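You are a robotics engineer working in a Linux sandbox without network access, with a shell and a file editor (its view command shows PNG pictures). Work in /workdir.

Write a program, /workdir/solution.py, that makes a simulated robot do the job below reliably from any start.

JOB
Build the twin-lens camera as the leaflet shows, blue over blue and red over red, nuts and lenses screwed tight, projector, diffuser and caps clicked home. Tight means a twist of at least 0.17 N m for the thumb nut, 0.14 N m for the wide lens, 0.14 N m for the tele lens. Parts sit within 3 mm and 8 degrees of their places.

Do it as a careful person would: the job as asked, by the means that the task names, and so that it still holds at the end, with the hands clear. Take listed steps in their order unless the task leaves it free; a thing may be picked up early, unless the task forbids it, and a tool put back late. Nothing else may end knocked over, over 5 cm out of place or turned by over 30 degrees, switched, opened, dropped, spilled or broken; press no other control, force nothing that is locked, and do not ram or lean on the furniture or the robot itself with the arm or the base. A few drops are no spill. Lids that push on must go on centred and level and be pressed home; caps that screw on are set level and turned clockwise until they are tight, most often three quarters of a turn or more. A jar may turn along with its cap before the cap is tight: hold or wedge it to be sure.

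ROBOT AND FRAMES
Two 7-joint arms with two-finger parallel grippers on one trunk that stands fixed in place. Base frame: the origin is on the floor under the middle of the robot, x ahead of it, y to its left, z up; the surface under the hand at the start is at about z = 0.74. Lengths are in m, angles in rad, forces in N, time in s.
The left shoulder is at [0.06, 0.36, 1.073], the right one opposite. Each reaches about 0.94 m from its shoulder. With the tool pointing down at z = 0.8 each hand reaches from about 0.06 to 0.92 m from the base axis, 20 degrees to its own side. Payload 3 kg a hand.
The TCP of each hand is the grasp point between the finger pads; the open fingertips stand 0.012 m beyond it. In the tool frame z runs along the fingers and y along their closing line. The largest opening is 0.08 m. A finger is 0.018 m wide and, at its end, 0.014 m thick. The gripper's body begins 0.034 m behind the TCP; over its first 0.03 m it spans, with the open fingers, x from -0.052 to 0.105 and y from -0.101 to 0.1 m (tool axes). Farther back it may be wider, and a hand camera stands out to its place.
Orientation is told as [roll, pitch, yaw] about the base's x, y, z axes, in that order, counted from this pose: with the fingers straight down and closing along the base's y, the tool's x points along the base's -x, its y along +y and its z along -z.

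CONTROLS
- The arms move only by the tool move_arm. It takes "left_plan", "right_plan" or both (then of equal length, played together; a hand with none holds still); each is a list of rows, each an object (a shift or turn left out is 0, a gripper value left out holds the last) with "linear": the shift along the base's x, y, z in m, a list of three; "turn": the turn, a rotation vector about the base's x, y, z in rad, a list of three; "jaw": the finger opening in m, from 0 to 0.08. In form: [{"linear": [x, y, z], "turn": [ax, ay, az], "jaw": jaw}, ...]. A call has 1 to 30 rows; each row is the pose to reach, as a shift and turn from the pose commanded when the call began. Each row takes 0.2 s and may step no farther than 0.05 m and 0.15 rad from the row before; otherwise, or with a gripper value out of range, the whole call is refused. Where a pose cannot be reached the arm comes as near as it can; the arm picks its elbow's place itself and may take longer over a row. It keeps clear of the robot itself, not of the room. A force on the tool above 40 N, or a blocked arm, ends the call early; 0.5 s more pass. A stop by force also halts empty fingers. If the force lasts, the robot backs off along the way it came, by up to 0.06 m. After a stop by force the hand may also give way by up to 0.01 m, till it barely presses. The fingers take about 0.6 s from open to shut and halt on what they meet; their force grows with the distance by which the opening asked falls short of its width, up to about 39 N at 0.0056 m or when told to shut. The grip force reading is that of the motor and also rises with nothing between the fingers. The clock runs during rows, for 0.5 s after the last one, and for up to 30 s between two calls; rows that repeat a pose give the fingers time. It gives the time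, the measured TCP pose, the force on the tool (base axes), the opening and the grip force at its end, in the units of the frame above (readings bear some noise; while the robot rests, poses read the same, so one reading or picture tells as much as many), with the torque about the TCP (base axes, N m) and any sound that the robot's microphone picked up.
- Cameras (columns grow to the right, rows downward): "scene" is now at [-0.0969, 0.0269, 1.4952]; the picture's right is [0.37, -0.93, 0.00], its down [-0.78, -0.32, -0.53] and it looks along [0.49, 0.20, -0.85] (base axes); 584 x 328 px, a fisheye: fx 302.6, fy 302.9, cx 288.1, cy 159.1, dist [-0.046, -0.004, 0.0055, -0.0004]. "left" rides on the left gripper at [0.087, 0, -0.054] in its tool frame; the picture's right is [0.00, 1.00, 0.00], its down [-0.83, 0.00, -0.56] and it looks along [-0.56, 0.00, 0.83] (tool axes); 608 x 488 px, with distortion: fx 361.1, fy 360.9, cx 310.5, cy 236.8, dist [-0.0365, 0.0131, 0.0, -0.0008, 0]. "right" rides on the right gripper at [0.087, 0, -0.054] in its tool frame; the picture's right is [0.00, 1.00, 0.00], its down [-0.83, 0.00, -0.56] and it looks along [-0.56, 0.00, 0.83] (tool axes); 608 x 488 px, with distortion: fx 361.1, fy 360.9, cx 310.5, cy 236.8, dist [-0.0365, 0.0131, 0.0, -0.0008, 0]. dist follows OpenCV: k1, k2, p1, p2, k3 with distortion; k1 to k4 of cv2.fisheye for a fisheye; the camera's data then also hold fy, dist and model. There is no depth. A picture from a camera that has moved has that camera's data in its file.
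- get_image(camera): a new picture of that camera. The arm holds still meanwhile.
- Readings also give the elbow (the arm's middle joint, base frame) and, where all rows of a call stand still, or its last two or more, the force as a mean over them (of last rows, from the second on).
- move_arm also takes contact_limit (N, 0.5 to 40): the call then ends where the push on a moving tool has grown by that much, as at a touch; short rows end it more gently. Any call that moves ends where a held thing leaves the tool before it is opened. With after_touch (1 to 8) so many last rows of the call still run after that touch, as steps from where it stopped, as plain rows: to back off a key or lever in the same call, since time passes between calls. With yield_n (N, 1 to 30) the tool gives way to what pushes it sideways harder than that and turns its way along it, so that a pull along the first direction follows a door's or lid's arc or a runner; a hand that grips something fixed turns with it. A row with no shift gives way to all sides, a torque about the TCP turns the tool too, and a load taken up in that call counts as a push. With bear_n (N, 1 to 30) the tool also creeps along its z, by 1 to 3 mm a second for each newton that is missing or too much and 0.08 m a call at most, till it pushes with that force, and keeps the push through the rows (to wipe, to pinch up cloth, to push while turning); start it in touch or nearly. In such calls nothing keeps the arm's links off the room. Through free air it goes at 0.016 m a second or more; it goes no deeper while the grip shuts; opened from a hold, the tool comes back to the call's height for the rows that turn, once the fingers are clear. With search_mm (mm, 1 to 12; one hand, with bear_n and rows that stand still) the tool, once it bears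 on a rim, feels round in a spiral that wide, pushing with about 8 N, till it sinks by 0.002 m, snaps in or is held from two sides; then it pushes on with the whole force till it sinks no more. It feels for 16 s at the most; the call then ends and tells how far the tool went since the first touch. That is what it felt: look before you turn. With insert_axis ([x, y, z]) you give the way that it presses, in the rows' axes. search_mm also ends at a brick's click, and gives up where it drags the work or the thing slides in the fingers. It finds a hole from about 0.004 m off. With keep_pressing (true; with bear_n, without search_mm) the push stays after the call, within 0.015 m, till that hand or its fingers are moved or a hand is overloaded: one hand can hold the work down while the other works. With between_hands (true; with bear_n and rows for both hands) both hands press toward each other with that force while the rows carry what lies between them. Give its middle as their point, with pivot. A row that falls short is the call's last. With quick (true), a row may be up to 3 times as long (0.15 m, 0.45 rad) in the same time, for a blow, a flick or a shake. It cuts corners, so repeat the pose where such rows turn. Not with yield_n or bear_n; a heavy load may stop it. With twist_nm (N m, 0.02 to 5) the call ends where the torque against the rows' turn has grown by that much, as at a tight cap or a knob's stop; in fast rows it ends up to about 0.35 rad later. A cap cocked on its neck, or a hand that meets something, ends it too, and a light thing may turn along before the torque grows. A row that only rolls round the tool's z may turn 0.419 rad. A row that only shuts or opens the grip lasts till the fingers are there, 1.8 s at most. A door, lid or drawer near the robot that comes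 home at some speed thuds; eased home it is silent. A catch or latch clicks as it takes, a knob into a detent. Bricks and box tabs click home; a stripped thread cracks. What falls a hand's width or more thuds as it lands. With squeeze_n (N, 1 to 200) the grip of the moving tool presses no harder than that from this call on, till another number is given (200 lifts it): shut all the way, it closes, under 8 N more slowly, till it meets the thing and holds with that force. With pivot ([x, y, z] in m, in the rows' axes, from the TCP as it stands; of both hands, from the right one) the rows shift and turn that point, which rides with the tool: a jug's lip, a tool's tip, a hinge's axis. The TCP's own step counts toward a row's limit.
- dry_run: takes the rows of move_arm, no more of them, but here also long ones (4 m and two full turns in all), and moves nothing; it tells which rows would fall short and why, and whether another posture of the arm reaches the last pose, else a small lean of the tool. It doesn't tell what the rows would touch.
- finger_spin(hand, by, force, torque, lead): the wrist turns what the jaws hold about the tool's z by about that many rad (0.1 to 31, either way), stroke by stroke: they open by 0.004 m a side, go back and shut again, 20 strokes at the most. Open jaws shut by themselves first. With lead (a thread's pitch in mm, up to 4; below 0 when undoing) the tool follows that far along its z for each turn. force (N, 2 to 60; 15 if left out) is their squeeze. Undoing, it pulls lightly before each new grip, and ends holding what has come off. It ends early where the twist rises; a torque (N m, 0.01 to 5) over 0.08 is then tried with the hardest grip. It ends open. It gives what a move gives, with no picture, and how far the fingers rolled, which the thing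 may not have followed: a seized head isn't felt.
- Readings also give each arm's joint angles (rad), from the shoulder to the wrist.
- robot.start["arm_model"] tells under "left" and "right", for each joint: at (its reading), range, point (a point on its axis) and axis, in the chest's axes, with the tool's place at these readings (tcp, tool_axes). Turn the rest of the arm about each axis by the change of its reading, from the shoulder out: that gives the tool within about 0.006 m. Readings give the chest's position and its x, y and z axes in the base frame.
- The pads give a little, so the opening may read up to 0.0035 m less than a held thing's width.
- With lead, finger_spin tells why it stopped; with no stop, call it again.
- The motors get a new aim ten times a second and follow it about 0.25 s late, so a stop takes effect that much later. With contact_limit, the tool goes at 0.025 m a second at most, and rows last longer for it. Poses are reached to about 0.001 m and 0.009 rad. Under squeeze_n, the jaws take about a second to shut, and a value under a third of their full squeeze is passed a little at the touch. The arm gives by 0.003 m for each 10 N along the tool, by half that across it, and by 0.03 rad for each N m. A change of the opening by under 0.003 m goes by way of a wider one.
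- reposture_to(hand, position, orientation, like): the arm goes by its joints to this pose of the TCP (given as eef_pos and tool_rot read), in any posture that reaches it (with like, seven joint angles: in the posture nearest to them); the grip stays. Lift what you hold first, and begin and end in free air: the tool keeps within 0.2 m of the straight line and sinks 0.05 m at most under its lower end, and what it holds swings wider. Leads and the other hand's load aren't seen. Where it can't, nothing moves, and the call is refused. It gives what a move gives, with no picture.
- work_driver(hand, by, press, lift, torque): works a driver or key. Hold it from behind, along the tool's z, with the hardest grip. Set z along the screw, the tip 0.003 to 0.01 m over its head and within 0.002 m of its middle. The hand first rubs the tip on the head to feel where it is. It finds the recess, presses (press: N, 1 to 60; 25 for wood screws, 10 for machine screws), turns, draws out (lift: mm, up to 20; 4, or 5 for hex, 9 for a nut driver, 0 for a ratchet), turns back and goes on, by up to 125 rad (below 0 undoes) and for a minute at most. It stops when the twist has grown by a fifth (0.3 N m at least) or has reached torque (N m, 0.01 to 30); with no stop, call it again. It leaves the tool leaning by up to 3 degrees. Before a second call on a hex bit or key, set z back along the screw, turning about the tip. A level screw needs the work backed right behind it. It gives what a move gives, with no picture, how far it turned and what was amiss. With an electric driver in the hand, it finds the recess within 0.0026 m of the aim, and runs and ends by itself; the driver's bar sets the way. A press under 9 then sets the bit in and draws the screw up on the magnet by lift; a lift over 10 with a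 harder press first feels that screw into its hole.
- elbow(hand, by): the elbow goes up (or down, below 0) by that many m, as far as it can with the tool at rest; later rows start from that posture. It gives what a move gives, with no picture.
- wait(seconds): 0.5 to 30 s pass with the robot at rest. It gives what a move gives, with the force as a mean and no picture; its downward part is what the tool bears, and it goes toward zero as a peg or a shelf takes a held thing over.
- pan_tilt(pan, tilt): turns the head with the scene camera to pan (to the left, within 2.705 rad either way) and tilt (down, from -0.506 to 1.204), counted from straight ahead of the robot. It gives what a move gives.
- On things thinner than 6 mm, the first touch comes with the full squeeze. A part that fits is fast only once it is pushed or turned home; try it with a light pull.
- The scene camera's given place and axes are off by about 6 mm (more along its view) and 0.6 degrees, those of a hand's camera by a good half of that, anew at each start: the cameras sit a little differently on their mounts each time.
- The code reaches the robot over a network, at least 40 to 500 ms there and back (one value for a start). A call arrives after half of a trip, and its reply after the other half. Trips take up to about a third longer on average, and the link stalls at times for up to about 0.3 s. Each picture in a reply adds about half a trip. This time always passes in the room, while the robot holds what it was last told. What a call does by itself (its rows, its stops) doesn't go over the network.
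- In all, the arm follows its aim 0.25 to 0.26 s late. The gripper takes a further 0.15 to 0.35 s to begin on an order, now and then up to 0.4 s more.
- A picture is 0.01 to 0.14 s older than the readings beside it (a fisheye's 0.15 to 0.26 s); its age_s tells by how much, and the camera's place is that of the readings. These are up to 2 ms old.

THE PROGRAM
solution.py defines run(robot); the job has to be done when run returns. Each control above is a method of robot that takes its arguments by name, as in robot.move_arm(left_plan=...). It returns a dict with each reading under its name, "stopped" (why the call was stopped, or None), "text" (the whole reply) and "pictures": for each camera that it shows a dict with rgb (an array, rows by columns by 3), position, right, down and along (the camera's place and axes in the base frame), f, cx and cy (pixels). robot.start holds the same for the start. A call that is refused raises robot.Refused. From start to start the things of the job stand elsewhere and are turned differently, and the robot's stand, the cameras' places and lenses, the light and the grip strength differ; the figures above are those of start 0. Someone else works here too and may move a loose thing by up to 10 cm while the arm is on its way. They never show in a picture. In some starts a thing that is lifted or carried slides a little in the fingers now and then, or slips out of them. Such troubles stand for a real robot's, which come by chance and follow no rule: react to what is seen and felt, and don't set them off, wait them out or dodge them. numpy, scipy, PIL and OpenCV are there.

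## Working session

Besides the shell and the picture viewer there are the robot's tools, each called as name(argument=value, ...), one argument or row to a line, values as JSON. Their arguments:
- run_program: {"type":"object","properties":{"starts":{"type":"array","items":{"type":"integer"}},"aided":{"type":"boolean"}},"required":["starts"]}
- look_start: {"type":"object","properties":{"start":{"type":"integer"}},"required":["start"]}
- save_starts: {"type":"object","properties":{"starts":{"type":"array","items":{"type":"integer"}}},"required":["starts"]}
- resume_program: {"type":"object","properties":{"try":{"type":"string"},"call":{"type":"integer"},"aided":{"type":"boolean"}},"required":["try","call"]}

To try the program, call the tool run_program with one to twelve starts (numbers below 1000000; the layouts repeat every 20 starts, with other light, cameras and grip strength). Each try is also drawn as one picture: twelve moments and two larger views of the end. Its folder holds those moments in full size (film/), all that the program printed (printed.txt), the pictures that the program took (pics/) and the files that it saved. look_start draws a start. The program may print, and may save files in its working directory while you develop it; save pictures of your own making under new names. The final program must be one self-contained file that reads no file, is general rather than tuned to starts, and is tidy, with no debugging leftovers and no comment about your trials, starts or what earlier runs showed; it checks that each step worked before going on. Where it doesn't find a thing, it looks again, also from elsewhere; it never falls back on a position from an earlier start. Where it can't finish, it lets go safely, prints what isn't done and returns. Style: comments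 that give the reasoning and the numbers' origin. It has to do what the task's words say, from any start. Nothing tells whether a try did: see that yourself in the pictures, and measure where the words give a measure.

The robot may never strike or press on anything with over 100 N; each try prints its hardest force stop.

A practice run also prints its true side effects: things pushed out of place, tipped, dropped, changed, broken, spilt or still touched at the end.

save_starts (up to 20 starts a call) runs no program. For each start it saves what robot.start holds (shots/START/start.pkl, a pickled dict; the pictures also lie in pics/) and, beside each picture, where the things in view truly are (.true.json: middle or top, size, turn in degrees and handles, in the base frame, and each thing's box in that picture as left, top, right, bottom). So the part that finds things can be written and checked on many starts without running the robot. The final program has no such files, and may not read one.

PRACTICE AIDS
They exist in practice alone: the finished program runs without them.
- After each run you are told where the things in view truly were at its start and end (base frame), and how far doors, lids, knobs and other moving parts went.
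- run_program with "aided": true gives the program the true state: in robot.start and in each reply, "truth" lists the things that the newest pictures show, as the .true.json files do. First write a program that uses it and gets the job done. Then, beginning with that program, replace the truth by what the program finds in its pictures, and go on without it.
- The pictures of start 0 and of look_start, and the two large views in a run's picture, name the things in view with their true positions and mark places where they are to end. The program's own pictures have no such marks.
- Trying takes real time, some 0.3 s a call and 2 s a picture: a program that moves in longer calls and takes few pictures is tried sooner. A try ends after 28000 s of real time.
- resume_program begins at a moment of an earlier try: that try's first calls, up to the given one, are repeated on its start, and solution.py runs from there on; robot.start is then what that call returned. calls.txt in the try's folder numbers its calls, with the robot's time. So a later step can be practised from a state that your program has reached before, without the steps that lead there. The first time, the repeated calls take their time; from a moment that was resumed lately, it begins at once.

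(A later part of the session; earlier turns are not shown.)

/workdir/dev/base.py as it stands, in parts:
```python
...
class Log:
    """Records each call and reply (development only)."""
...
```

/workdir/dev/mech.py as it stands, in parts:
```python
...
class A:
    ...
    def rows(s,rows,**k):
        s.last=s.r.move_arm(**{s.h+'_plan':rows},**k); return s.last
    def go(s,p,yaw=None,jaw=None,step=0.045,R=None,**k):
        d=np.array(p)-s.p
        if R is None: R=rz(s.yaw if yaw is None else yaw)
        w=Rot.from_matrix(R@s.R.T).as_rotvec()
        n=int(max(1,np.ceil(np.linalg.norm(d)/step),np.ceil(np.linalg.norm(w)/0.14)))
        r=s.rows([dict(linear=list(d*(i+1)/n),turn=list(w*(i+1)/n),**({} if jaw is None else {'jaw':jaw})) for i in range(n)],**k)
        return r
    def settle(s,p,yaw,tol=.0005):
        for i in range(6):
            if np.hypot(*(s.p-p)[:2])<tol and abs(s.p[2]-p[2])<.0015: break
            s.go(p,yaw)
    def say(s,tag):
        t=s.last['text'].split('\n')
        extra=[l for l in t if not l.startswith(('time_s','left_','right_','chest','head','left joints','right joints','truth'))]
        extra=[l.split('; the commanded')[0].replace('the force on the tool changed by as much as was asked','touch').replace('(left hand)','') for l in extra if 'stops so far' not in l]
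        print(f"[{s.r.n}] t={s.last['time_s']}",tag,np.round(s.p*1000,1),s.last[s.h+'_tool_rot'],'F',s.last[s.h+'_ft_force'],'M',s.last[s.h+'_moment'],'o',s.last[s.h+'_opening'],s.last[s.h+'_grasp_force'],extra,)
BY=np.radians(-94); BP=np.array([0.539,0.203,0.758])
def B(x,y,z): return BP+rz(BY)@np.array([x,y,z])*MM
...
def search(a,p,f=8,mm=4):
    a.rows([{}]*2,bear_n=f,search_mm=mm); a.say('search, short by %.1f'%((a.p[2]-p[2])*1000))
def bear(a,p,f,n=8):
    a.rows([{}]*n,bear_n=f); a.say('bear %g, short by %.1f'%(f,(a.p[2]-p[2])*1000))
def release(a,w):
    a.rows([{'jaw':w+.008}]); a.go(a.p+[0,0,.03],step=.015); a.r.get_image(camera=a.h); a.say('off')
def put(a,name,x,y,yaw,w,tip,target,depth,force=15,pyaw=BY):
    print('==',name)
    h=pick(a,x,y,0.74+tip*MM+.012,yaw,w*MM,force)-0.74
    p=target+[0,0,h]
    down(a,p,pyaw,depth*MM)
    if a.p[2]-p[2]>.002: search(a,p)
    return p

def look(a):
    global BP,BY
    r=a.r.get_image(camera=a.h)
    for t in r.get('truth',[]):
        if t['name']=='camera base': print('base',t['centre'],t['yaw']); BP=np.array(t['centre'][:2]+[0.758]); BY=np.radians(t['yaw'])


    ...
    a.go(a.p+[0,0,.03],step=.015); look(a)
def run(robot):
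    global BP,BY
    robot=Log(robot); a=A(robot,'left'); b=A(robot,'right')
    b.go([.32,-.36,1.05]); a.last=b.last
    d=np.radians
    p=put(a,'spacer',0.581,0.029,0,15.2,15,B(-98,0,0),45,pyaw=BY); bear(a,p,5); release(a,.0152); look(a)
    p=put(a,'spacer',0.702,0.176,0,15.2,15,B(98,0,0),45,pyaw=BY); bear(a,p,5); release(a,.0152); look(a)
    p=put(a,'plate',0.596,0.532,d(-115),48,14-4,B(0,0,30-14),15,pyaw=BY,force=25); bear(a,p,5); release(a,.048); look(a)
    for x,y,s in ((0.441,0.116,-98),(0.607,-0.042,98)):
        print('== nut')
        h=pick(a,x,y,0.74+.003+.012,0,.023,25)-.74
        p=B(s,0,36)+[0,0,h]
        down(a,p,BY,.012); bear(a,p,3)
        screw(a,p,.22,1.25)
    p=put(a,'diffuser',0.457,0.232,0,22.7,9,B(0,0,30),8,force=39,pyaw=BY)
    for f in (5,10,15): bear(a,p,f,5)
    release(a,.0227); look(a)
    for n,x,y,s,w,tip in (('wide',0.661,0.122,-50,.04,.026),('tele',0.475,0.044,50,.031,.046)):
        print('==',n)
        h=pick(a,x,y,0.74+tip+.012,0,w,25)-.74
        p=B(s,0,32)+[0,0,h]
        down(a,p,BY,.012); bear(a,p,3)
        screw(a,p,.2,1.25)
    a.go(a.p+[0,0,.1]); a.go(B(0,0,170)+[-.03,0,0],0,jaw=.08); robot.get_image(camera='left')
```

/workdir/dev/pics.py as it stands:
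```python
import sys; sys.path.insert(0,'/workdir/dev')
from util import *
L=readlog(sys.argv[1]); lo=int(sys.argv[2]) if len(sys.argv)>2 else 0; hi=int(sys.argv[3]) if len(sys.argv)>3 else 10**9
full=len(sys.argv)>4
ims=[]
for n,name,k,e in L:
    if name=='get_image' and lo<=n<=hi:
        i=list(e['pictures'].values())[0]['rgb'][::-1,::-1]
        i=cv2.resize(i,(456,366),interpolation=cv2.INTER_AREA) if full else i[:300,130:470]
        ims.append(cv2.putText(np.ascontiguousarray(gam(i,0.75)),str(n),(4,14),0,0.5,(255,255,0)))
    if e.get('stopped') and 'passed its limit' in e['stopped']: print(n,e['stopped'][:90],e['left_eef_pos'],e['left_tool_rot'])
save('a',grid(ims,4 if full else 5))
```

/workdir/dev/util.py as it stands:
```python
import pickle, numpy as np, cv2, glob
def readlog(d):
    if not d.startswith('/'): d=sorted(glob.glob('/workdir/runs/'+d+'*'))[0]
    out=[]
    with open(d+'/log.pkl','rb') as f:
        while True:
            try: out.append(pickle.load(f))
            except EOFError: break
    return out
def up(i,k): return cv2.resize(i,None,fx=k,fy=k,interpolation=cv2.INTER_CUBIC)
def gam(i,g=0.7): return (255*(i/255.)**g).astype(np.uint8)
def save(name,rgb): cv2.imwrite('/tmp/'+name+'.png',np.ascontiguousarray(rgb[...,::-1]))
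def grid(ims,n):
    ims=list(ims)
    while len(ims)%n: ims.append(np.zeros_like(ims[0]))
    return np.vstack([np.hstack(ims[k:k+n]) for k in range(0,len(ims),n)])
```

run_program(
  starts=[118],
  aided=true,
)

```text
start 118: the program ran to its end; ended at 834 s after 251 calls; force stops 0; side effects: none; picture: runs/011_start118/film.png
truly, at the start (base frame, m): camera base middle [0.539, 0.203, 0.771], turned -94.0 degrees; sensor board middle [0.384, 0.341, 0.747], turned 41.0 degrees; filter cell middle [0.442, 0.286, 0.747], turned 167.0 degrees; light baffle middle [0.483, 0.415, 0.751], turned 138.0 degrees; spacer middle [0.581, 0.029, 0.755], turned 154.0 degrees; sensor board middle [0.367, 0.145, 0.747], turned 134.0 degrees; filter cell middle [0.647, 0.296, 0.747], turned -17.0 degrees; light baffle middle [0.409, 0.478, 0.751], turned -75.0 degrees; spacer middle [0.702, 0.176, 0.755], turned -136.0 degrees; front plate middle [0.596, 0.532, 0.759], turned -115.0 degrees; thumb nut middle [0.441, 0.116, 0.747], turned -1.0 degrees; thumb nut middle [0.607, -0.042, 0.747], turned -27.0 degrees; dot projector middle [0.494, -0.119, 0.753], turned -67.0 degrees; diffuser middle [0.457, 0.232, 0.749], turned -66.0 degrees; wide lens middle [0.661, 0.122, 0.76], turned -178.0 degrees; lens cap middle [0.336, 0.054, 0.746], turned 124.0 degrees
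truly, at the end (base frame, m): camera base middle [0.529, 0.202, 0.771], turned -95.0 degrees; sensor board middle [0.384, 0.341, 0.747], turned 41.0 degrees; filter cell middle [0.442, 0.286, 0.747], turned 167.0 degrees; light baffle middle [0.483, 0.415, 0.751], turned 138.0 degrees; sensor board middle [0.367, 0.145, 0.747], turned 134.0 degrees; filter cell middle [0.647, 0.296, 0.747], turned -17.0 degrees; light baffle middle [0.409, 0.478, 0.751], turned -75.0 degrees; front plate middle [0.529, 0.203, 0.793], turned -95.0 degrees; thumb nut middle [0.538, 0.3, 0.801], turned -118.0 degrees; thumb nut middle [0.52, 0.104, 0.801], turned -135.0 degrees; dot projector middle [0.494, -0.119, 0.753], turned -67.0 degrees; diffuser middle [0.529, 0.203, 0.798], turned -161.0 degrees; wide lens middle [0.533, 0.252, 0.814], turned 62.0 degrees; lens cap middle [0.336, 0.054, 0.746], turned 124.0 degrees; tele lens middle [0.524, 0.153, 0.824], turned -83.0 degrees; lens cap middle [0.701, -0.046, 0.746], turned 121.0 degrees
0.02, 0.02, 0.02] o 0.0394 24.2 ['stopped in row 6 : touch']
[208] t=562.7 bear 3, short by 8.3 [536.4 252.6 836.5] [-0.005, -0.002, -1.656] F [-0.6, 0.4, 2.8] M [0.0, -0.02, -0.03] o 0.0394 23.8 []
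[209] t=631.6 spin short 5.8 [534.9 253.7 834. ] [0.003, -0.002, 1.991] F [0.4, -0.4, 0.4] M [-0.03, -0.01, 0.02] o 0.0604 0.0 ['fingers rolled: 18.326', 'strokes: 7']
     camera base [0.531, 0.203, 0.771] -95.0 0 [0.74, 0.803]
     thumb nut [0.539, 0.301, 0.801] -117.0 0 [0.794, 0.808]
     thumb nut [0.523, 0.106, 0.801] -134.0 0 [0.794, 0.808]
     wide lens [0.535, 0.254, 0.815] 117.0 0 [0.795, 0.835]
[211] t=681.7 spin short 4.4 [534.4 253.7 832.6] [0.006, -0.005, -1.22] F [-0.5, 0.9, 0.3] M [0.01, 0.01, -0.03] o 0.0604 0.0 ['fingers rolled: 7.243', 'strokes: 5', 'stopped: the twist at the wrist rose to the torque asked for']
     camera base [0.53, 0.203, 0.771] -95.0 0 [0.74, 0.803]
     thumb nut [0.538, 0.301, 0.801] -117.0 0 [0.794, 0.808]
     thumb nut [0.523, 0.106, 0.801] -134.0 0 [0.794, 0.808]
     wide lens [0.535, 0.254, 0.814] 62.0 0 [0.794, 0.834]
base [0.53, 0.203, 0.771] -95.0
== tele
[227] t=697.2 grip [474.4  43.9 798.4] [0.0, 0.0, -0.002] F [-0.4, -0.7, 0.4] M [0.01, -0.01, 0.01] o 0.0299 24.2 []
[241] t=711.1 touch, short by 7.2 [526.3 152.8 855.6] [0.0, 0.0, -1.66] F [-1.4, 0.4, -0.6] M [0.01, -0.08, -0.02] o 0.0299 23.4 ['stopped in row 7 : touch']
[242] t=713.3 bear 3, short by 7.2 [526.3 152.8 855.6] [0.0, 0.0, -1.66] F [-1.0, 0.8, 2.2] M [-0.01, -0.05, -0.02] o 0.0299 23.3 []
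[243] t=780.6 spin short 4.5 [525.  152.7 852.9] [0.005, -0.002, 1.827] F [-0.2, -0.2, -0.1] M [0.01, 0.01, -0.03] o 0.0472 0.0 ['fingers rolled: 18.5', 'strokes: 7']
     camera base [0.529, 0.202, 0.771] -95.0 0 [0.74, 0.803]
     thumb nut [0.538, 0.3, 0.801] -118.0 0 [0.794, 0.808]
     thumb nut [0.52, 0.104, 0.801] -134.0 0 [0.794, 0.808]
     wide lens [0.534, 0.252, 0.814] 62.0 0 [0.794, 0.834]
[245] t=828.4 spin short 3.5 [524.3 152.7 851.9] [-0.005, -0.011, -1.644] F [-0.2, 0.8, -0.3] M [-0.01, 0.03, 0.02] o 0.0472 0.0 ['fingers rolled: 6.353', 'strokes: 5', 'stopped: the twist at the wrist rose to the torque asked for']
     camera base [0.529, 0.202, 0.771] -95.0 0 [0.74, 0.803]
     thumb nut [0.538, 0.3, 0.801] -118.0 0 [0.794, 0.808]
     thumb nut [0.52, 0.104, 0.801] -135.0 0 [0.794, 0.808]
     wide lens [0.533, 0.252, 0.814] 62.0 0 [0.794, 0.834]
     tele lens [0.524, 0.153, 0.824] -83.0 0 [0.794, 0.854]
base [0.529, 0.202, 0.771] -95.0
```

```bash
cd /workdir && cat runs/011_start118/printed.txt | head -62 | cut -c1-260 | grep -v ' off \| grip '; python3 dev/pics.py 011 60
```

```text
== spacer
[25] t=27.7 touch, short by 43.5 [546.7 301.2 828. ] [-0.005, -0.003, -1.642] F [1.4, -0.6, 0.1] M [-0.01, -0.02, -0.01] o 0.0157 12.3 ['stopped in row 5 : touch']
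[26] t=39.9 search, short by -2.0 [546.1 301.  782.5] [0.0, 0.0, -1.637] F [-1.0, -0.4, 0.5] M [0.01, -0.03, 0.03] o 0.0151 13.3 ['the left tool went since the first touch: [0.0005, 0.0002, -0.0011]', 'stopped in row 2 : it sank and bears again, or is held fro
[27] t=42.0 bear 5, short by -2.0 [546.1 301.  782.5] [0.0, 0.0, -1.637] F [-2.1, -0.5, 4.9] M [-0.02, 0.06, -0.02] o 0.0151 13.4 []
base [0.539, 0.202, 0.771] -94.0
== spacer
[57] t=72.8 touch, short by 43.3 [532.2 102.9 828.3] [0.0, 0.004, -1.637] F [-0.9, 0.8, -0.1] M [0.0, -0.01, -0.02] o 0.0152 12.3 ['stopped in row 6 : touch']
[58] t=80.8 search, short by -2.1 [531.7 105.9 782.9] [-0.005, -0.005, -1.635] F [-0.5, 0.2, 0.8] M [0.0, 0.02, 0.04] o 0.015 12.5 ['the left tool went since the first touch: [-0.0009, 0.0029, -0.0018]', 'stopped in row 2 : it sank and bears again, or is held 
[59] t=83.0 bear 5, short by -2.1 [531.9 105.8 782.9] [-0.004, -0.007, -1.635] F [-1.1, 1.3, 4.5] M [-0.02, 0.01, -0.03] o 0.015 12.5 []
base [0.539, 0.203, 0.771] -94.0
== plate
[85] t=110.0 touch, short by 19.9 [539.6 203.1 816.2] [0.005, 0.005, -1.644] F [-0.2, -0.5, -1.2] M [-0.05, -0.01, 0.04] o 0.0475 24.4 ['stopped in row 2 : touch']
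[86] t=113.3 search, short by 4.8 [539.1 202.4 801.1] [-0.002, 0.011, -1.642] F [-0.4, -0.2, 1.0] M [-0.05, -0.01, -0.02] o 0.0475 24.4 ['the left tool went since the first touch: [-0.0007, -0.0002, -0.0145]', 'stopped in row 2 : it sank and bears again, or is
[87] t=115.5 bear 5, short by 4.8 [539.2 202.4 801.1] [-0.002, 0.009, -1.642] F [-1.4, -0.3, 3.3] M [-0.12, 0.03, -0.05] o 0.0475 24.8 []
base [0.539, 0.203, 0.771] -94.0
== nut
[108] t=140.0 touch, short by 5.6 [545.4 300.7 815.1] [-0.002, -0.002, -1.642] F [-0.3, -0.4, -0.4] M [-0.01, 0.08, 0.02] o 0.0235 24.5 ['stopped in row 6 : touch']
[109] t=142.2 bear 3, short by 5.6 [545.4 300.7 815.1] [-0.002, -0.002, -1.642] F [-1.3, 0.5, 2.9] M [0.02, 0.05, -0.04] o 0.0235 24.8 []
[110] t=207.0 spin short 2.5 [542.2 301.3 812. ] [-0.009, 0.003, 2.187] F [0.2, 0.0, -0.3] M [0.01, 0.01, 0.0] o 0.0363 0.0 ['fingers rolled: 18.151', 'strokes: 7']
     camera base [0.537, 0.203, 0.771] -93.0 0 [0.74, 0.803]
     thumb nut [0.542, 0.301, 0.804] -57.0 0 [0.797, 0.811]
[112] t=269.8 spin short 1.5 [539.5 302.  811. ] [0.0, 0.012, 2.175] F [-0.2, 0.1, 0.3] M [0.0, -0.01, 0.03] o 0.037 0.0 ['fingers rolled: 15.708', 'strokes: 6']
     camera base [0.535, 0.204, 0.771] -93.0 0 [0.74, 0.803]
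     thumb nut [0.54, 0.302, 0.801] 118.0 0 [0.794, 0.808]
[114] t=306.7 spin short 1.1 [539.1 301.9 810.6] [0.0, -0.009, -1.22] F [0.0, -0.1, -0.2] M [0.02, -0.01, -0.02] o 0.0367 0.2 ['fingers rolled: 4.014', 'strokes: 4', 'stopped: the twist at the wrist rose to the torque asked for']
     camera base [0.535, 0.204, 0.771] -92.0 0 [0.74, 0.803]
     thumb nut [0.539, 0.302, 0.801] -115.0 0 [0.794, 0.808]
base [0.535, 0.204, 0.771] -92.0
== nut
[143] t=335.4 touch, short by 5.7 [531.3 105.2 814.3] [0.0, -0.006, -1.608] F [-1.9, -0.9, 0.3] M [0.02, 0.03, -0.02] o 0.0227 22.6 ['stopped in row 7 : touch']
[144] t=337.6 bear 3, short by 5.7 [531.3 105.2 814.3] [0.002, 0.0, -1.6] F [-3.2, -0.7, 2.5] M [-0.01, 0.07, -0.01] o 0.0227 22.5 []
[145] t=400.7 spin short 3.4 [529.9 106.1 812. ] [-0.004, 0.005, 1.698] F [-0.4, -0.4, 0.2] M [0.0, -0.02, 0.03] o 0.0357 0.0 ['fingers rolled: 18.675', 'strokes: 7']
     camera base [0.535, 0.204, 0.771] -93.0 0 [0.74, 0.803]
     thumb nut [0.54, 0.301, 0.801] -116.0 0 [0.794, 0.808]
     thumb nut [0.529, 0.106, 0.804] -98.0 0 [0.797, 0.811]
[147] t=462.5 spin short 1.7 [523.9 106.4 810.3] [-0.003, -0.002, 1.86] F [0.0, 0.4, -0.3] M [0.0, 0.02, -0.04] o 0.0357 0.0 ['fingers rolled: 15.533', 'strokes: 6']
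     camera base [0.532, 0.204, 0.771] -95.0 0 [0.74, 0.803]
     thumb nut [0.541, 0.302, 0.801] -118.0 0 [0.794, 0.808]
     thumb nut [0.524, 0.106, 0.801] 92.0 0 [0.794, 0.808]
[149] t=496.8 spin short 0.9 [523.2 106.  809.5] [0.002, -0.002, -1.03] F [1.1, 0.0, -0.5] M [0.01, 0.0, 0.01] o 0.0358 0.1 ['fingers rolled: 3.648', 'strokes: 4', 'stopped: the twist at the wrist rose to the torque asked for']
     camera base [0.532, 0.204, 0.771] -95.0 0 [0.74, 0.803]
     thumb nut [0.54, 0.302, 0.801] -118.0 0 [0.794, 0.808]
     thumb nut [0.523, 0.106, 0.801] -134.0 0 [0.794, 0.808]
base [0.532, 0.204, 0.771] -95.0
== diffuser
[172] t=519.5 touch, short by 5.3 [532.8 202.7 814.7] [-0.002, -0.002, -1.658] F [0.2, 0.2, 1.1] M [-0.02, 0.03, -0.03] o 0.0221 42.2 ['stopped in row 6 : touch']
[173] t=524.6 search, short by 0.5 [532.1 205.5 809.9] [-0.007, -0.005, -1.658] F [1.2, -0.2, -0.5] M [0.02, 0.02, -0.02] o 0.0221 42.2 ['the left tool went since the first touch: [-0.0011, 0.0026, -0.0045]', 'heard: snap', 'stopped in row 2 : it sank and bear
[174] t=526.1 bear 5, short by 0.5 [532.1 205.5 809.9] [-0.007, -0.005, -1.658] F [-1.8, -0.1, 5.2] M [0.08, 0.07, -0.03] o 0.0221 41.9 []
[175] t=527.7 bear 10, short by 0.5 [532.1 205.5 809.9] [-0.005, -0.005, -1.658] F [-4.0, 0.5, 11.0] M [-0.04, 0.08, 0.02] o 0.0221 41.8 []
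[176] t=529.3 bear 15, short by 0.5 [532.1 205.5 809.9] [-0.005, -0.005, -1.658] F [-4.6, 1.1, 15.2] M [0.04, 0.12, -0.01] o 0.0221 41.9 []
base [0.532, 0.204, 0.771] -95.0
== wide
```

View /tmp/a.png

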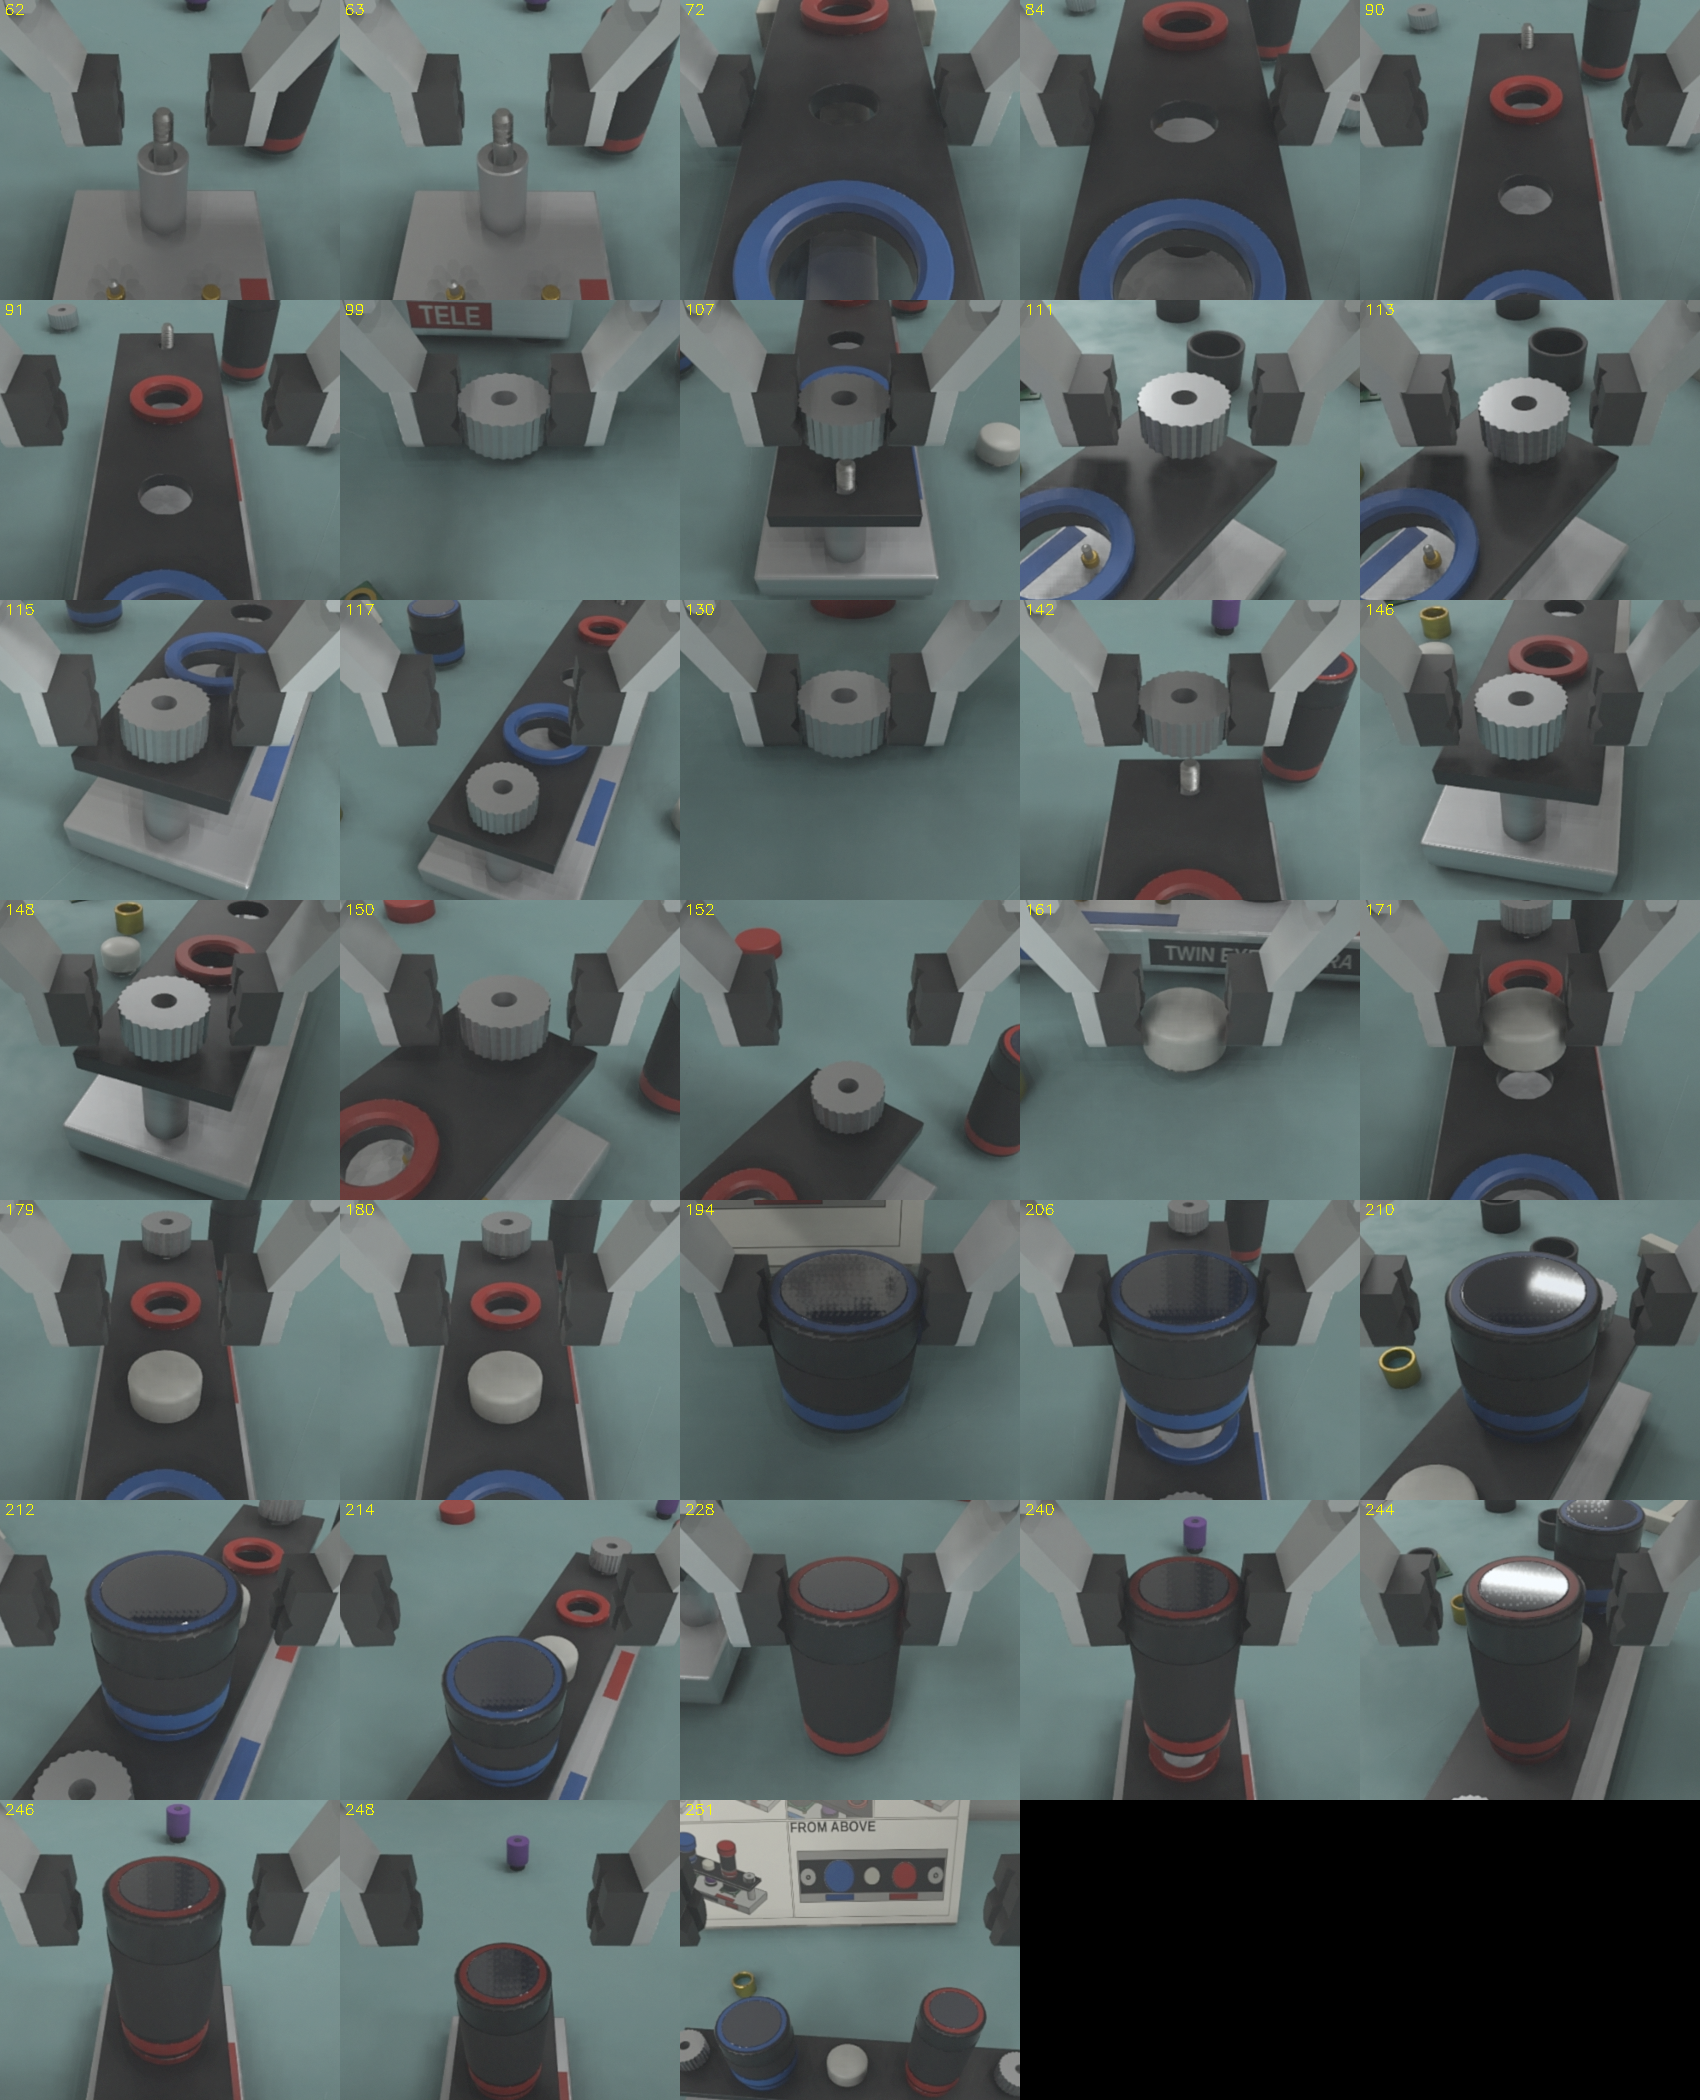

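```bash
cd /workdir && python3 - <<'E'
s=open('dev/mech.py').read()
i=s.index('def run(robot):')
s=s[:i]+'''
def tell(a):
    r=a.r.get_image(camera='left')
    for t in r.get('truth',[]):
        if t['centre'][2]>.8 or t['name']=='camera base': print('    ',t['name'],t['centre'],t['yaw'],t['tilt'],t['foot_top_z'])
def curve(a,p,w,n,press):
    a.go([p[0],p[1],.93],BY,jaw=w+.012); a.go(p+[0,0,.03],BY); a.settle(p+[0,0,.03],BY); a.go(p,BY,step=.01); a.settle(p,BY)
    a.rows([{'jaw':0}],squeeze_n=200); tell(a)
    if press: bear(a,p,press)
    out=[]
    for k in range(n):
        a.rows([{'turn':[0,0,-.04]}],**({'bear_n':press} if press else {}))
        m=[a.last['left_moment'][2]]+[a.r.wait(seconds=.5)['left_moment'][2] for i in range(2)]
        out.append((round(a.yaw-BY,3),round(float(np.mean(m)),3)))
        if 'heard' in a.last['text']: a.say('heard')
    print(out); tell(a)
    release(a,w); look(a); a.go([p[0],p[1],.93])
def run(robot):
    global BP,BY
    robot=Log(robot); a=A(robot,'left'); b=A(robot,'right')
    a.last=robot.wait(seconds=.5)
    d=np.radians
    look(a); tell(a)
    curve(a,B(-98,0,36+15),.024,16,0)
    curve(a,B(50,0,36+56),.031,16,0)
    p=put(a,'blue cap',0.336,0.054,0,46,2.5,B(-50,0,76-9),9,force=39,pyaw=BY)
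    for f in (5,10,15,20): bear(a,p,f,5)
    release(a,.046); tell(a)
    p=put(a,'red cap',0.701,-0.046,0,37,2.5,B(50,0,96-9),9,force=39,pyaw=BY)
    for f in (5,10,15,20): bear(a,p,f,5)
    release(a,.037); tell(a)
    a.go([.5,.2,.95])
    curve(a,B(-98,0,36+15),.024,22,15)
'''
s=s.replace("    if a.p[2]-p[2]>.002: search(a,p)\n","")
open('dev/mech.py','w').write(s)
E
cat dev/base.py dev/mech.py > solution.py
```

```text
(no output)
```

resume_program(
  try="011_start118",
  call=251,
  aided=true,
)

```text
start 118: the program ran to its end; ended at 1107 s after 270 calls; force stops 0; side effects: none; picture: runs/012_start118/film.png
truly, at the start (base frame, m): camera base middle [0.539, 0.203, 0.771], turned -94.0 degrees; sensor board middle [0.384, 0.341, 0.747], turned 41.0 degrees; filter cell middle [0.442, 0.286, 0.747], turned 167.0 degrees; light baffle middle [0.483, 0.415, 0.751], turned 138.0 degrees; spacer middle [0.581, 0.029, 0.755], turned 154.0 degrees; sensor board middle [0.367, 0.145, 0.747], turned 134.0 degrees; filter cell middle [0.647, 0.296, 0.747], turned -17.0 degrees; light baffle middle [0.409, 0.478, 0.751], turned -75.0 degrees; spacer middle [0.702, 0.176, 0.755], turned -136.0 degrees; front plate middle [0.596, 0.532, 0.759], turned -115.0 degrees; thumb nut middle [0.441, 0.116, 0.747], turned -1.0 degrees; thumb nut middle [0.607, -0.042, 0.747], turned -27.0 degrees; dot projector middle [0.494, -0.119, 0.753], turned -67.0 degrees; diffuser middle [0.457, 0.232, 0.749], turned -66.0 degrees; wide lens middle [0.661, 0.122, 0.76], turned -178.0 degrees; lens cap middle [0.336, 0.054, 0.746], turned 124.0 degrees
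truly, at the end (base frame, m): camera base middle [0.54, 0.199, 0.771], turned -110.0 degrees; sensor board middle [0.384, 0.341, 0.747], turned 41.0 degrees; filter cell middle [0.442, 0.286, 0.747], turned 167.0 degrees; light baffle middle [0.483, 0.415, 0.751], turned 138.0 degrees; spacer middle [0.573, 0.292, 0.773], turned 35.0 degrees; sensor board middle [0.367, 0.145, 0.747], turned 134.0 degrees; filter cell middle [0.647, 0.296, 0.747], turned -17.0 degrees; light baffle middle [0.409, 0.478, 0.751], turned -75.0 degrees; front plate middle [0.54, 0.2, 0.793], turned -110.0 degrees; thumb nut middle [0.573, 0.292, 0.801], turned -157.0 degrees; thumb nut middle [0.507, 0.107, 0.801], turned -149.0 degrees; dot projector middle [0.494, -0.119, 0.753], turned -67.0 degrees; diffuser middle [0.54, 0.2, 0.798], turned -175.0 degrees; wide lens middle [0.557, 0.247, 0.814], turned 47.0 degrees; lens cap middle [0.555, 0.244, 0.835], turned 5.0 degrees; tele lens middle [0.524, 0.153, 0.824], turned -102.0 degrees
3 41.5 ['heard: snap']
[180] t=1019.7 bear 15, short by -0.5 [523.8 152.9 859. ] [-0.002, 0.002, -1.914] F [-0.1, 3.0, 14.5] M [0.03, 0.02, -0.02] o 0.0363 41.7 []
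[181] t=1021.3 bear 20, short by -0.5 [523.9 152.9 859. ] [-0.002, 0.002, -1.914] F [-1.4, 3.9, 19.7] M [0.04, 0.13, -0.03] o 0.0363 42.4 []
[184] t=1024.1 off [522.4 150.8 881.5] [-0.002, 0.002, -1.914] F [-0.4, -0.1, -0.5] M [0.02, -0.01, -0.04] o 0.045 0.0 []
     camera base [0.54, 0.199, 0.771] -110.0 0 [0.74, 0.803]
     thumb nut [0.573, 0.292, 0.801] -151.0 0 [0.794, 0.808]
     thumb nut [0.507, 0.107, 0.801] -149.0 0 [0.794, 0.808]
     wide lens [0.557, 0.247, 0.814] 47.0 0 [0.794, 0.834]
     lens cap [0.557, 0.247, 0.831] 13.0 0 [0.825, 0.837]
     tele lens [0.524, 0.153, 0.824] -102.0 0 [0.794, 0.854]
     lens cap [0.524, 0.153, 0.85] 11.0 0 [0.844, 0.856]
     camera base [0.54, 0.199, 0.771] -110.0 0 [0.74, 0.803]
     thumb nut [0.574, 0.292, 0.801] -151.0 0 [0.794, 0.808]
     thumb nut [0.507, 0.107, 0.801] -149.0 0 [0.794, 0.808]
     wide lens [0.557, 0.247, 0.814] 47.0 0 [0.794, 0.834]
     lens cap [0.557, 0.247, 0.831] 13.0 0 [0.825, 0.837]
[198] t=1038.6 bear 15, short by 0.1 [573.5 291.  809.1] [-0.003, -0.005, -1.915] F [-6.7, 1.5, 14.4] M [0.08, 0.01, 0.16] o 0.0227 42.0 []
[261] t=1097.9 heard [574.5 291.1 807.8] [0.0, -0.002, -2.747] F [-2.2, 3.3, 14.8] M [0.02, 0.08, 0.4] o 0.0228 42.4 ['heard: pop']
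[(np.float64(-0.029), 0.23), (np.float64(-0.07), 0.23), (np.float64(-0.11), 0.177), (np.float64(-0.151), 0.287), (np.float64(-0.186), 0.193), (np.float64(-0.228), 0.143), (np.float64(-0.27), 0.22), (np.float64(-0.314), 0.15), (np.float64(-0.354), 0.147), (np.float64(-0.396), 0.053), (np.float64(-0.433), -0.003), (np.float64(-0.473), 0.113), (np.float64(-0.506), 0.173), (np.float64(-0.548), 0.24), (np.float64(-0.586), 0.28), (np.float64(-0.625), 0.267), (np.float64(-0.666), 0.237), (np.float64(-0.703), 0.223), (np.float64(-0.747), 0.303), (np.float64(-0.789), 0.157), (np.float64(-0.827), 0.237), (np.float64(-0.855), 0.663)]
     camera base [0.541, 0.199, 0.771] -110.0 0 [0.74, 0.803]
     thumb nut [0.574, 0.291, 0.801] -158.0 0 [0.794, 0.808]
     thumb nut [0.507, 0.107, 0.801] -149.0 0 [0.794, 0.808]
     wide lens [0.558, 0.247, 0.814] 47.0 0 [0.794, 0.834]
     lens cap [0.557, 0.246, 0.83] 14.0 0 [0.824, 0.836]
[268] t=1106.0 off [573.1 290.7 832.4] [0.0, 0.002, -2.798] F [1.0, 0.1, -0.3] M [-0.02, -0.01, -0.02] o 0.0319 0.0 []
base [0.54, 0.199, 0.771] -110.0
```

```bash
cd /workdir && head -42 runs/012_start118/printed.txt | cut -c1-460 | grep -v ' off \| grip '
```

```text
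base [0.529, 0.202, 0.771] -95.0
     camera base [0.529, 0.202, 0.771] -95.0 0 [0.74, 0.803]
     thumb nut [0.538, 0.3, 0.801] -118.0 0 [0.794, 0.808]
     thumb nut [0.52, 0.104, 0.801] -135.0 0 [0.794, 0.808]
     wide lens [0.533, 0.252, 0.814] 62.0 0 [0.794, 0.834]
     camera base [0.529, 0.202, 0.771] -95.0 0 [0.74, 0.803]
     thumb nut [0.538, 0.3, 0.801] -118.0 0 [0.794, 0.808]
     thumb nut [0.52, 0.104, 0.801] -135.0 0 [0.794, 0.808]
     wide lens [0.533, 0.252, 0.814] 62.0 0 [0.794, 0.834]
[(np.float64(-0.037), 0.04), (np.float64(-0.078), 0.007), (np.float64(-0.112), 0.117), (np.float64(-0.154), 0.083), (np.float64(-0.185), 0.12), (np.float64(-0.231), 0.173), (np.float64(-0.265), 0.2), (np.float64(-0.311), 0.22), (np.float64(-0.344), 0.153), (np.float64(-0.389), 0.163), (np.float64(-0.423), 0.223), (np.float64(-0.465), 0.237), (np.float64(-0.508), 0.263), (np.float64(-0.545), 0.23), (np.float64(-0.586), 0.14), (np.float64(-0.628), 0.253)]
     camera base [0.529, 0.202, 0.771] -96.0 0 [0.74, 0.803]
     thumb nut [0.539, 0.3, 0.801] -137.0 0 [0.794, 0.808]
     thumb nut [0.519, 0.105, 0.801] -135.0 0 [0.794, 0.808]
     wide lens [0.534, 0.252, 0.814] 61.0 0 [0.794, 0.834]
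base [0.529, 0.202, 0.771] -96.0
     camera base [0.529, 0.202, 0.772] -96.0 0 [0.74, 0.803]
     thumb nut [0.539, 0.3, 0.801] -137.0 0 [0.794, 0.808]
     thumb nut [0.519, 0.105, 0.801] -135.0 0 [0.794, 0.808]
     wide lens [0.534, 0.252, 0.814] 61.0 0 [0.794, 0.834]
     tele lens [0.524, 0.153, 0.824] -83.0 0 [0.794, 0.854]
[(np.float64(-0.034), 0.23), (np.float64(-0.078), 0.21), (np.float64(-0.104), 0.54), (np.float64(-0.141), 0.563), (np.float64(-0.186), 0.517), (np.float64(-0.225), 0.57), (np.float64(-0.268), 0.463), (np.float64(-0.314), 0.373), (np.float64(-0.342), 0.53), (np.float64(-0.385), 0.58), (np.float64(-0.422), 0.557), (np.float64(-0.467), 0.513), (np.float64(-0.508), 0.447), (np.float64(-0.551), 0.41), (np.float64(-0.593), 0.34), (np.float64(-0.635), 0.313)]
     camera base [0.54, 0.199, 0.771] -110.0 0 [0.74, 0.803]
     thumb nut [0.573, 0.292, 0.801] -151.0 0 [0.794, 0.808]
     thumb nut [0.507, 0.107, 0.801] -149.0 0 [0.794, 0.808]
     wide lens [0.557, 0.247, 0.814] 47.0 0 [0.794, 0.834]
     tele lens [0.524, 0.153, 0.824] -102.0 0 [0.794, 0.854]
base [0.54, 0.199, 0.771] -110.0
== blue cap
[151] t=982.7 touch, short by 0.5 [557.1 246.7 840.3] [0.002, 0.0, -1.924] F [-0.5, 0.1, 0.9] M [0.01, -0.03, 0.01] o 0.0448 42.3 ['stopped in row 9 : touch']
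[152] t=984.2 bear 5, short by 0.4 [557.3 246.7 840.2] [0.002, 0.0, -1.924] F [-0.5, 0.5, 4.8] M [0.01, 0.02, 0.02] o 0.0448 41.3 []
[153] t=985.8 bear 10, short by 0.3 [557.6 246.7 840.1] [0.002, 0.002, -1.924] F [-2.6, 0.5, 8.8] M [0.01, 0.05, -0.02] o 0.0448 41.6 []
[154] t=987.4 bear 15, short by -0.6 [557.1 247.  839.2] [0.002, 0.0, -1.924] F [-5.3, 2.8, 14.0] M [-0.04, 0.03, -0.02] o 0.0448 42.2 ['heard: snap']
[155] t=989.0 bear 20, short by -0.6 [557.2 247.  839.2] [0.002, 0.002, -1.924] F [-7.9, 3.7, 18.2] M [-0.03, 0.04, -0.02] o 0.0448 42.3 []
     camera base [0.54, 0.199, 0.771] -110.0 0 [0.74, 0.803]
     thumb nut [0.573, 0.292, 0.801] -151.0 0 [0.794, 0.808]
     thumb nut [0.507, 0.107, 0.801] -149.0 0 [0.794, 0.808]
     wide lens [0.557, 0.247, 0.814] 47.0 0 [0.794, 0.834]
     lens cap [0.557, 0.247, 0.831] 13.0 0 [0.825, 0.837]
```

```bash
cd /workdir && python3 - <<'E'
import sys; sys.path.insert(0,'dev')
from util import *
L=readlog('012')
for n,name,k,e in L[12:66]:
    if 'left_moment' in e: print(n,name[0],e['left_tool_rot'][2],e['left_moment'][2],e['left_ft_force'],e['left_opening'],end=' | ' if n%3 else '\n')
s=open('dev/mech.py').read()
i=s.index('def run(robot):')
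s=s[:i]+'''
def yawof(a,p):
    r=a.r.get_image(camera='left')
    T=r.get('truth',[])
    return [(t['name'][:5],t['yaw']) for t in T if t['name']=='camera base' or np.hypot(*(np.array(t['centre'])-p)[:2])<.01 and t['centre'][2]>.8]
def steps(a,p,w,limits,rate):
    a.go([p[0],p[1],.93],BY+.7,jaw=w+.012); a.go(p+[0,0,.03]); a.settle(p+[0,0,.03],BY+.7); a.go(p,step=.01); a.settle(p,BY+.7)
    print('start',yawof(a,p))
    for lim in limits:
        a.rows([{'jaw':0}],squeeze_n=200); y0=a.yaw
        a.rows([{'turn':[0,0,-rate*(i+1)]} for i in range(int(.7/rate))],twist_nm=lim)
        m=[a.last['left_moment'][2]]; st=a.last['stopped']; y1=a.yaw
        m+=[a.r.wait(seconds=.5)['left_moment'][2] for i in range(4)]
        print(lim,'rolled %.2f'%(y0-y1),bool(st),m,a.last['left_ft_force'],a.last['left_opening'],yawof(a,p))
        a.rows([{'jaw':w+.008}]); a.go(p,BY+.7); a.settle(p,BY+.7)
    a.go(a.p+[0,0,.03],step=.015); a.go([p[0],p[1],.93])
def run(robot):
    global BP,BY
    robot=Log(robot); a=A(robot,'left'); b=A(robot,'right')
    a.last=robot.wait(seconds=.5)
    look(a)
    steps(a,B(98,0,36+14),.024,[.1,.15,.2,.25,.3,.35,.4,.4],.03)
    steps(a,B(-50,0,36+36),.04,[.1,.15,.2,.25,.3,.35],.03)
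    steps(a,B(-98,0,36+14),.024,[.3,.3,.3,.4],.1)
'''
open('dev/mech.py','w').write(s)
E
cat dev/base.py dev/mech.py > solution.py
```

```text
13 w -1.698 0.0 [-0.9, 0.1, 1.6] 0.0224 | 14 w -1.7 -0.03 [-0.7, 0.9, 1.3] 0.0224 | 15 m -1.736 0.07 [0.1, 0.6, 1.8] 0.0224
16 w -1.738 0.02 [-0.2, 0.4, -0.2] 0.0224 | 17 w -1.738 -0.07 [-2.3, 1.0, 2.2] 0.0224 | 18 m -1.77 0.14 [-3.0, 1.6, 2.7] 0.0224
19 w -1.773 0.09 [-4.8, 1.9, 4.2] 0.0224 | 20 w -1.775 0.12 [-4.3, 1.5, 3.7] 0.0224 | 21 m -1.812 -0.01 [-2.8, 2.6, 2.9] 0.0224
22 w -1.813 0.13 [-2.6, 2.3, 2.3] 0.0224 | 23 w -1.813 0.13 [-3.4, 2.4, 4.4] 0.0224 | 24 m -1.843 0.25 [-3.5, 1.8, 2.2] 0.0224
25 w -1.848 0.07 [-2.2, 1.6, 3.1] 0.0224 | 26 w -1.85 0.04 [-5.2, 1.8, 4.7] 0.0224 | 27 m -1.889 0.31 [-3.8, 2.7, 4.1] 0.0224
28 w -1.894 0.15 [-2.2, 1.4, 3.7] 0.0224 | 29 w -1.895 0.06 [-0.6, 1.5, 3.9] 0.0224 | 30 m -1.923 0.37 [1.4, 1.7, 1.6] 0.0224
31 w -1.932 0.15 [1.9, 2.8, 1.6] 0.0224 | 32 w -1.934 0.08 [2.1, 1.6, 0.5] 0.0224 | 33 m -1.969 0.27 [2.6, 2.3, -0.6] 0.0224
34 w -1.974 0.21 [-0.2, 2.8, 2.4] 0.0227 | 35 w -1.976 0.18 [0.3, 2.1, 0.5] 0.0227 | 36 m -2.002 0.31 [-1.2, 1.7, 0.6] 0.0227
37 w -2.009 0.07 [1.7, 2.5, -0.6] 0.0227 | 38 w -2.011 0.08 [1.2, 2.4, 0.1] 0.0227 | 39 m -2.047 0.31 [2.3, 2.0, -0.4] 0.0227
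40 w -2.053 0.15 [2.1, 2.1, -0.2] 0.0227 | 41 w -2.054 0.03 [2.7, 2.8, -0.1] 0.0227 | 42 m -2.081 0.35 [1.4, -0.4, 0.6] 0.0227
43 w -2.087 0.19 [-0.4, -0.3, -0.1] 0.0227 | 44 w -2.089 0.13 [-1.8, 1.2, 2.8] 0.0227 | 45 m -2.123 0.44 [-1.8, 0.2, 1.2] 0.0227
46 w -2.129 0.08 [0.4, 0.2, 0.3] 0.0227 | 47 w -2.131 0.19 [1.6, -0.9, 0.6] 0.0227 | 48 m -2.166 0.39 [1.3, -0.4, -0.7] 0.0227
49 w -2.17 0.21 [2.5, -0.6, 1.0] 0.0227 | 50 w -2.171 0.19 [-0.2, 1.4, 0.8] 0.0227 | 51 m -2.203 0.42 [0.3, -0.6, -0.3] 0.0228
52 w -2.21 0.11 [1.8, 0.5, 0.6] 0.0227 | 53 w -2.211 0.16 [0.6, 0.2, 0.6] 0.0227 | 54 m -2.244 0.32 [0.2, 0.0, -0.3] 0.0228
55 w -2.251 0.09 [1.3, 0.9, -0.3] 0.0228 | 56 w -2.251 0.01 [1.9, 0.1, -0.8] 0.0228 | 57 m -2.286 0.26 [0.0, 0.1, -0.7] 0.0227
58 w -2.292 0.25 [-2.1, 1.0, 0.6] 0.0226 | 59 w -2.293 0.25 [-1.9, 0.4, -0.2] 0.0227 | 61 m -2.293 -0.03 [-0.4, -0.3, 0.2] 0.0317 | 62 m -2.293 0.01 [0.4, -0.5, -0.2] 0.0317 | 65 m -2.295 0.0 [1.1, 0.1, -0.7] 0.0317 | 66 m -1.675 0.0 [0.5, -0.2, -0.3] 0.0431
```

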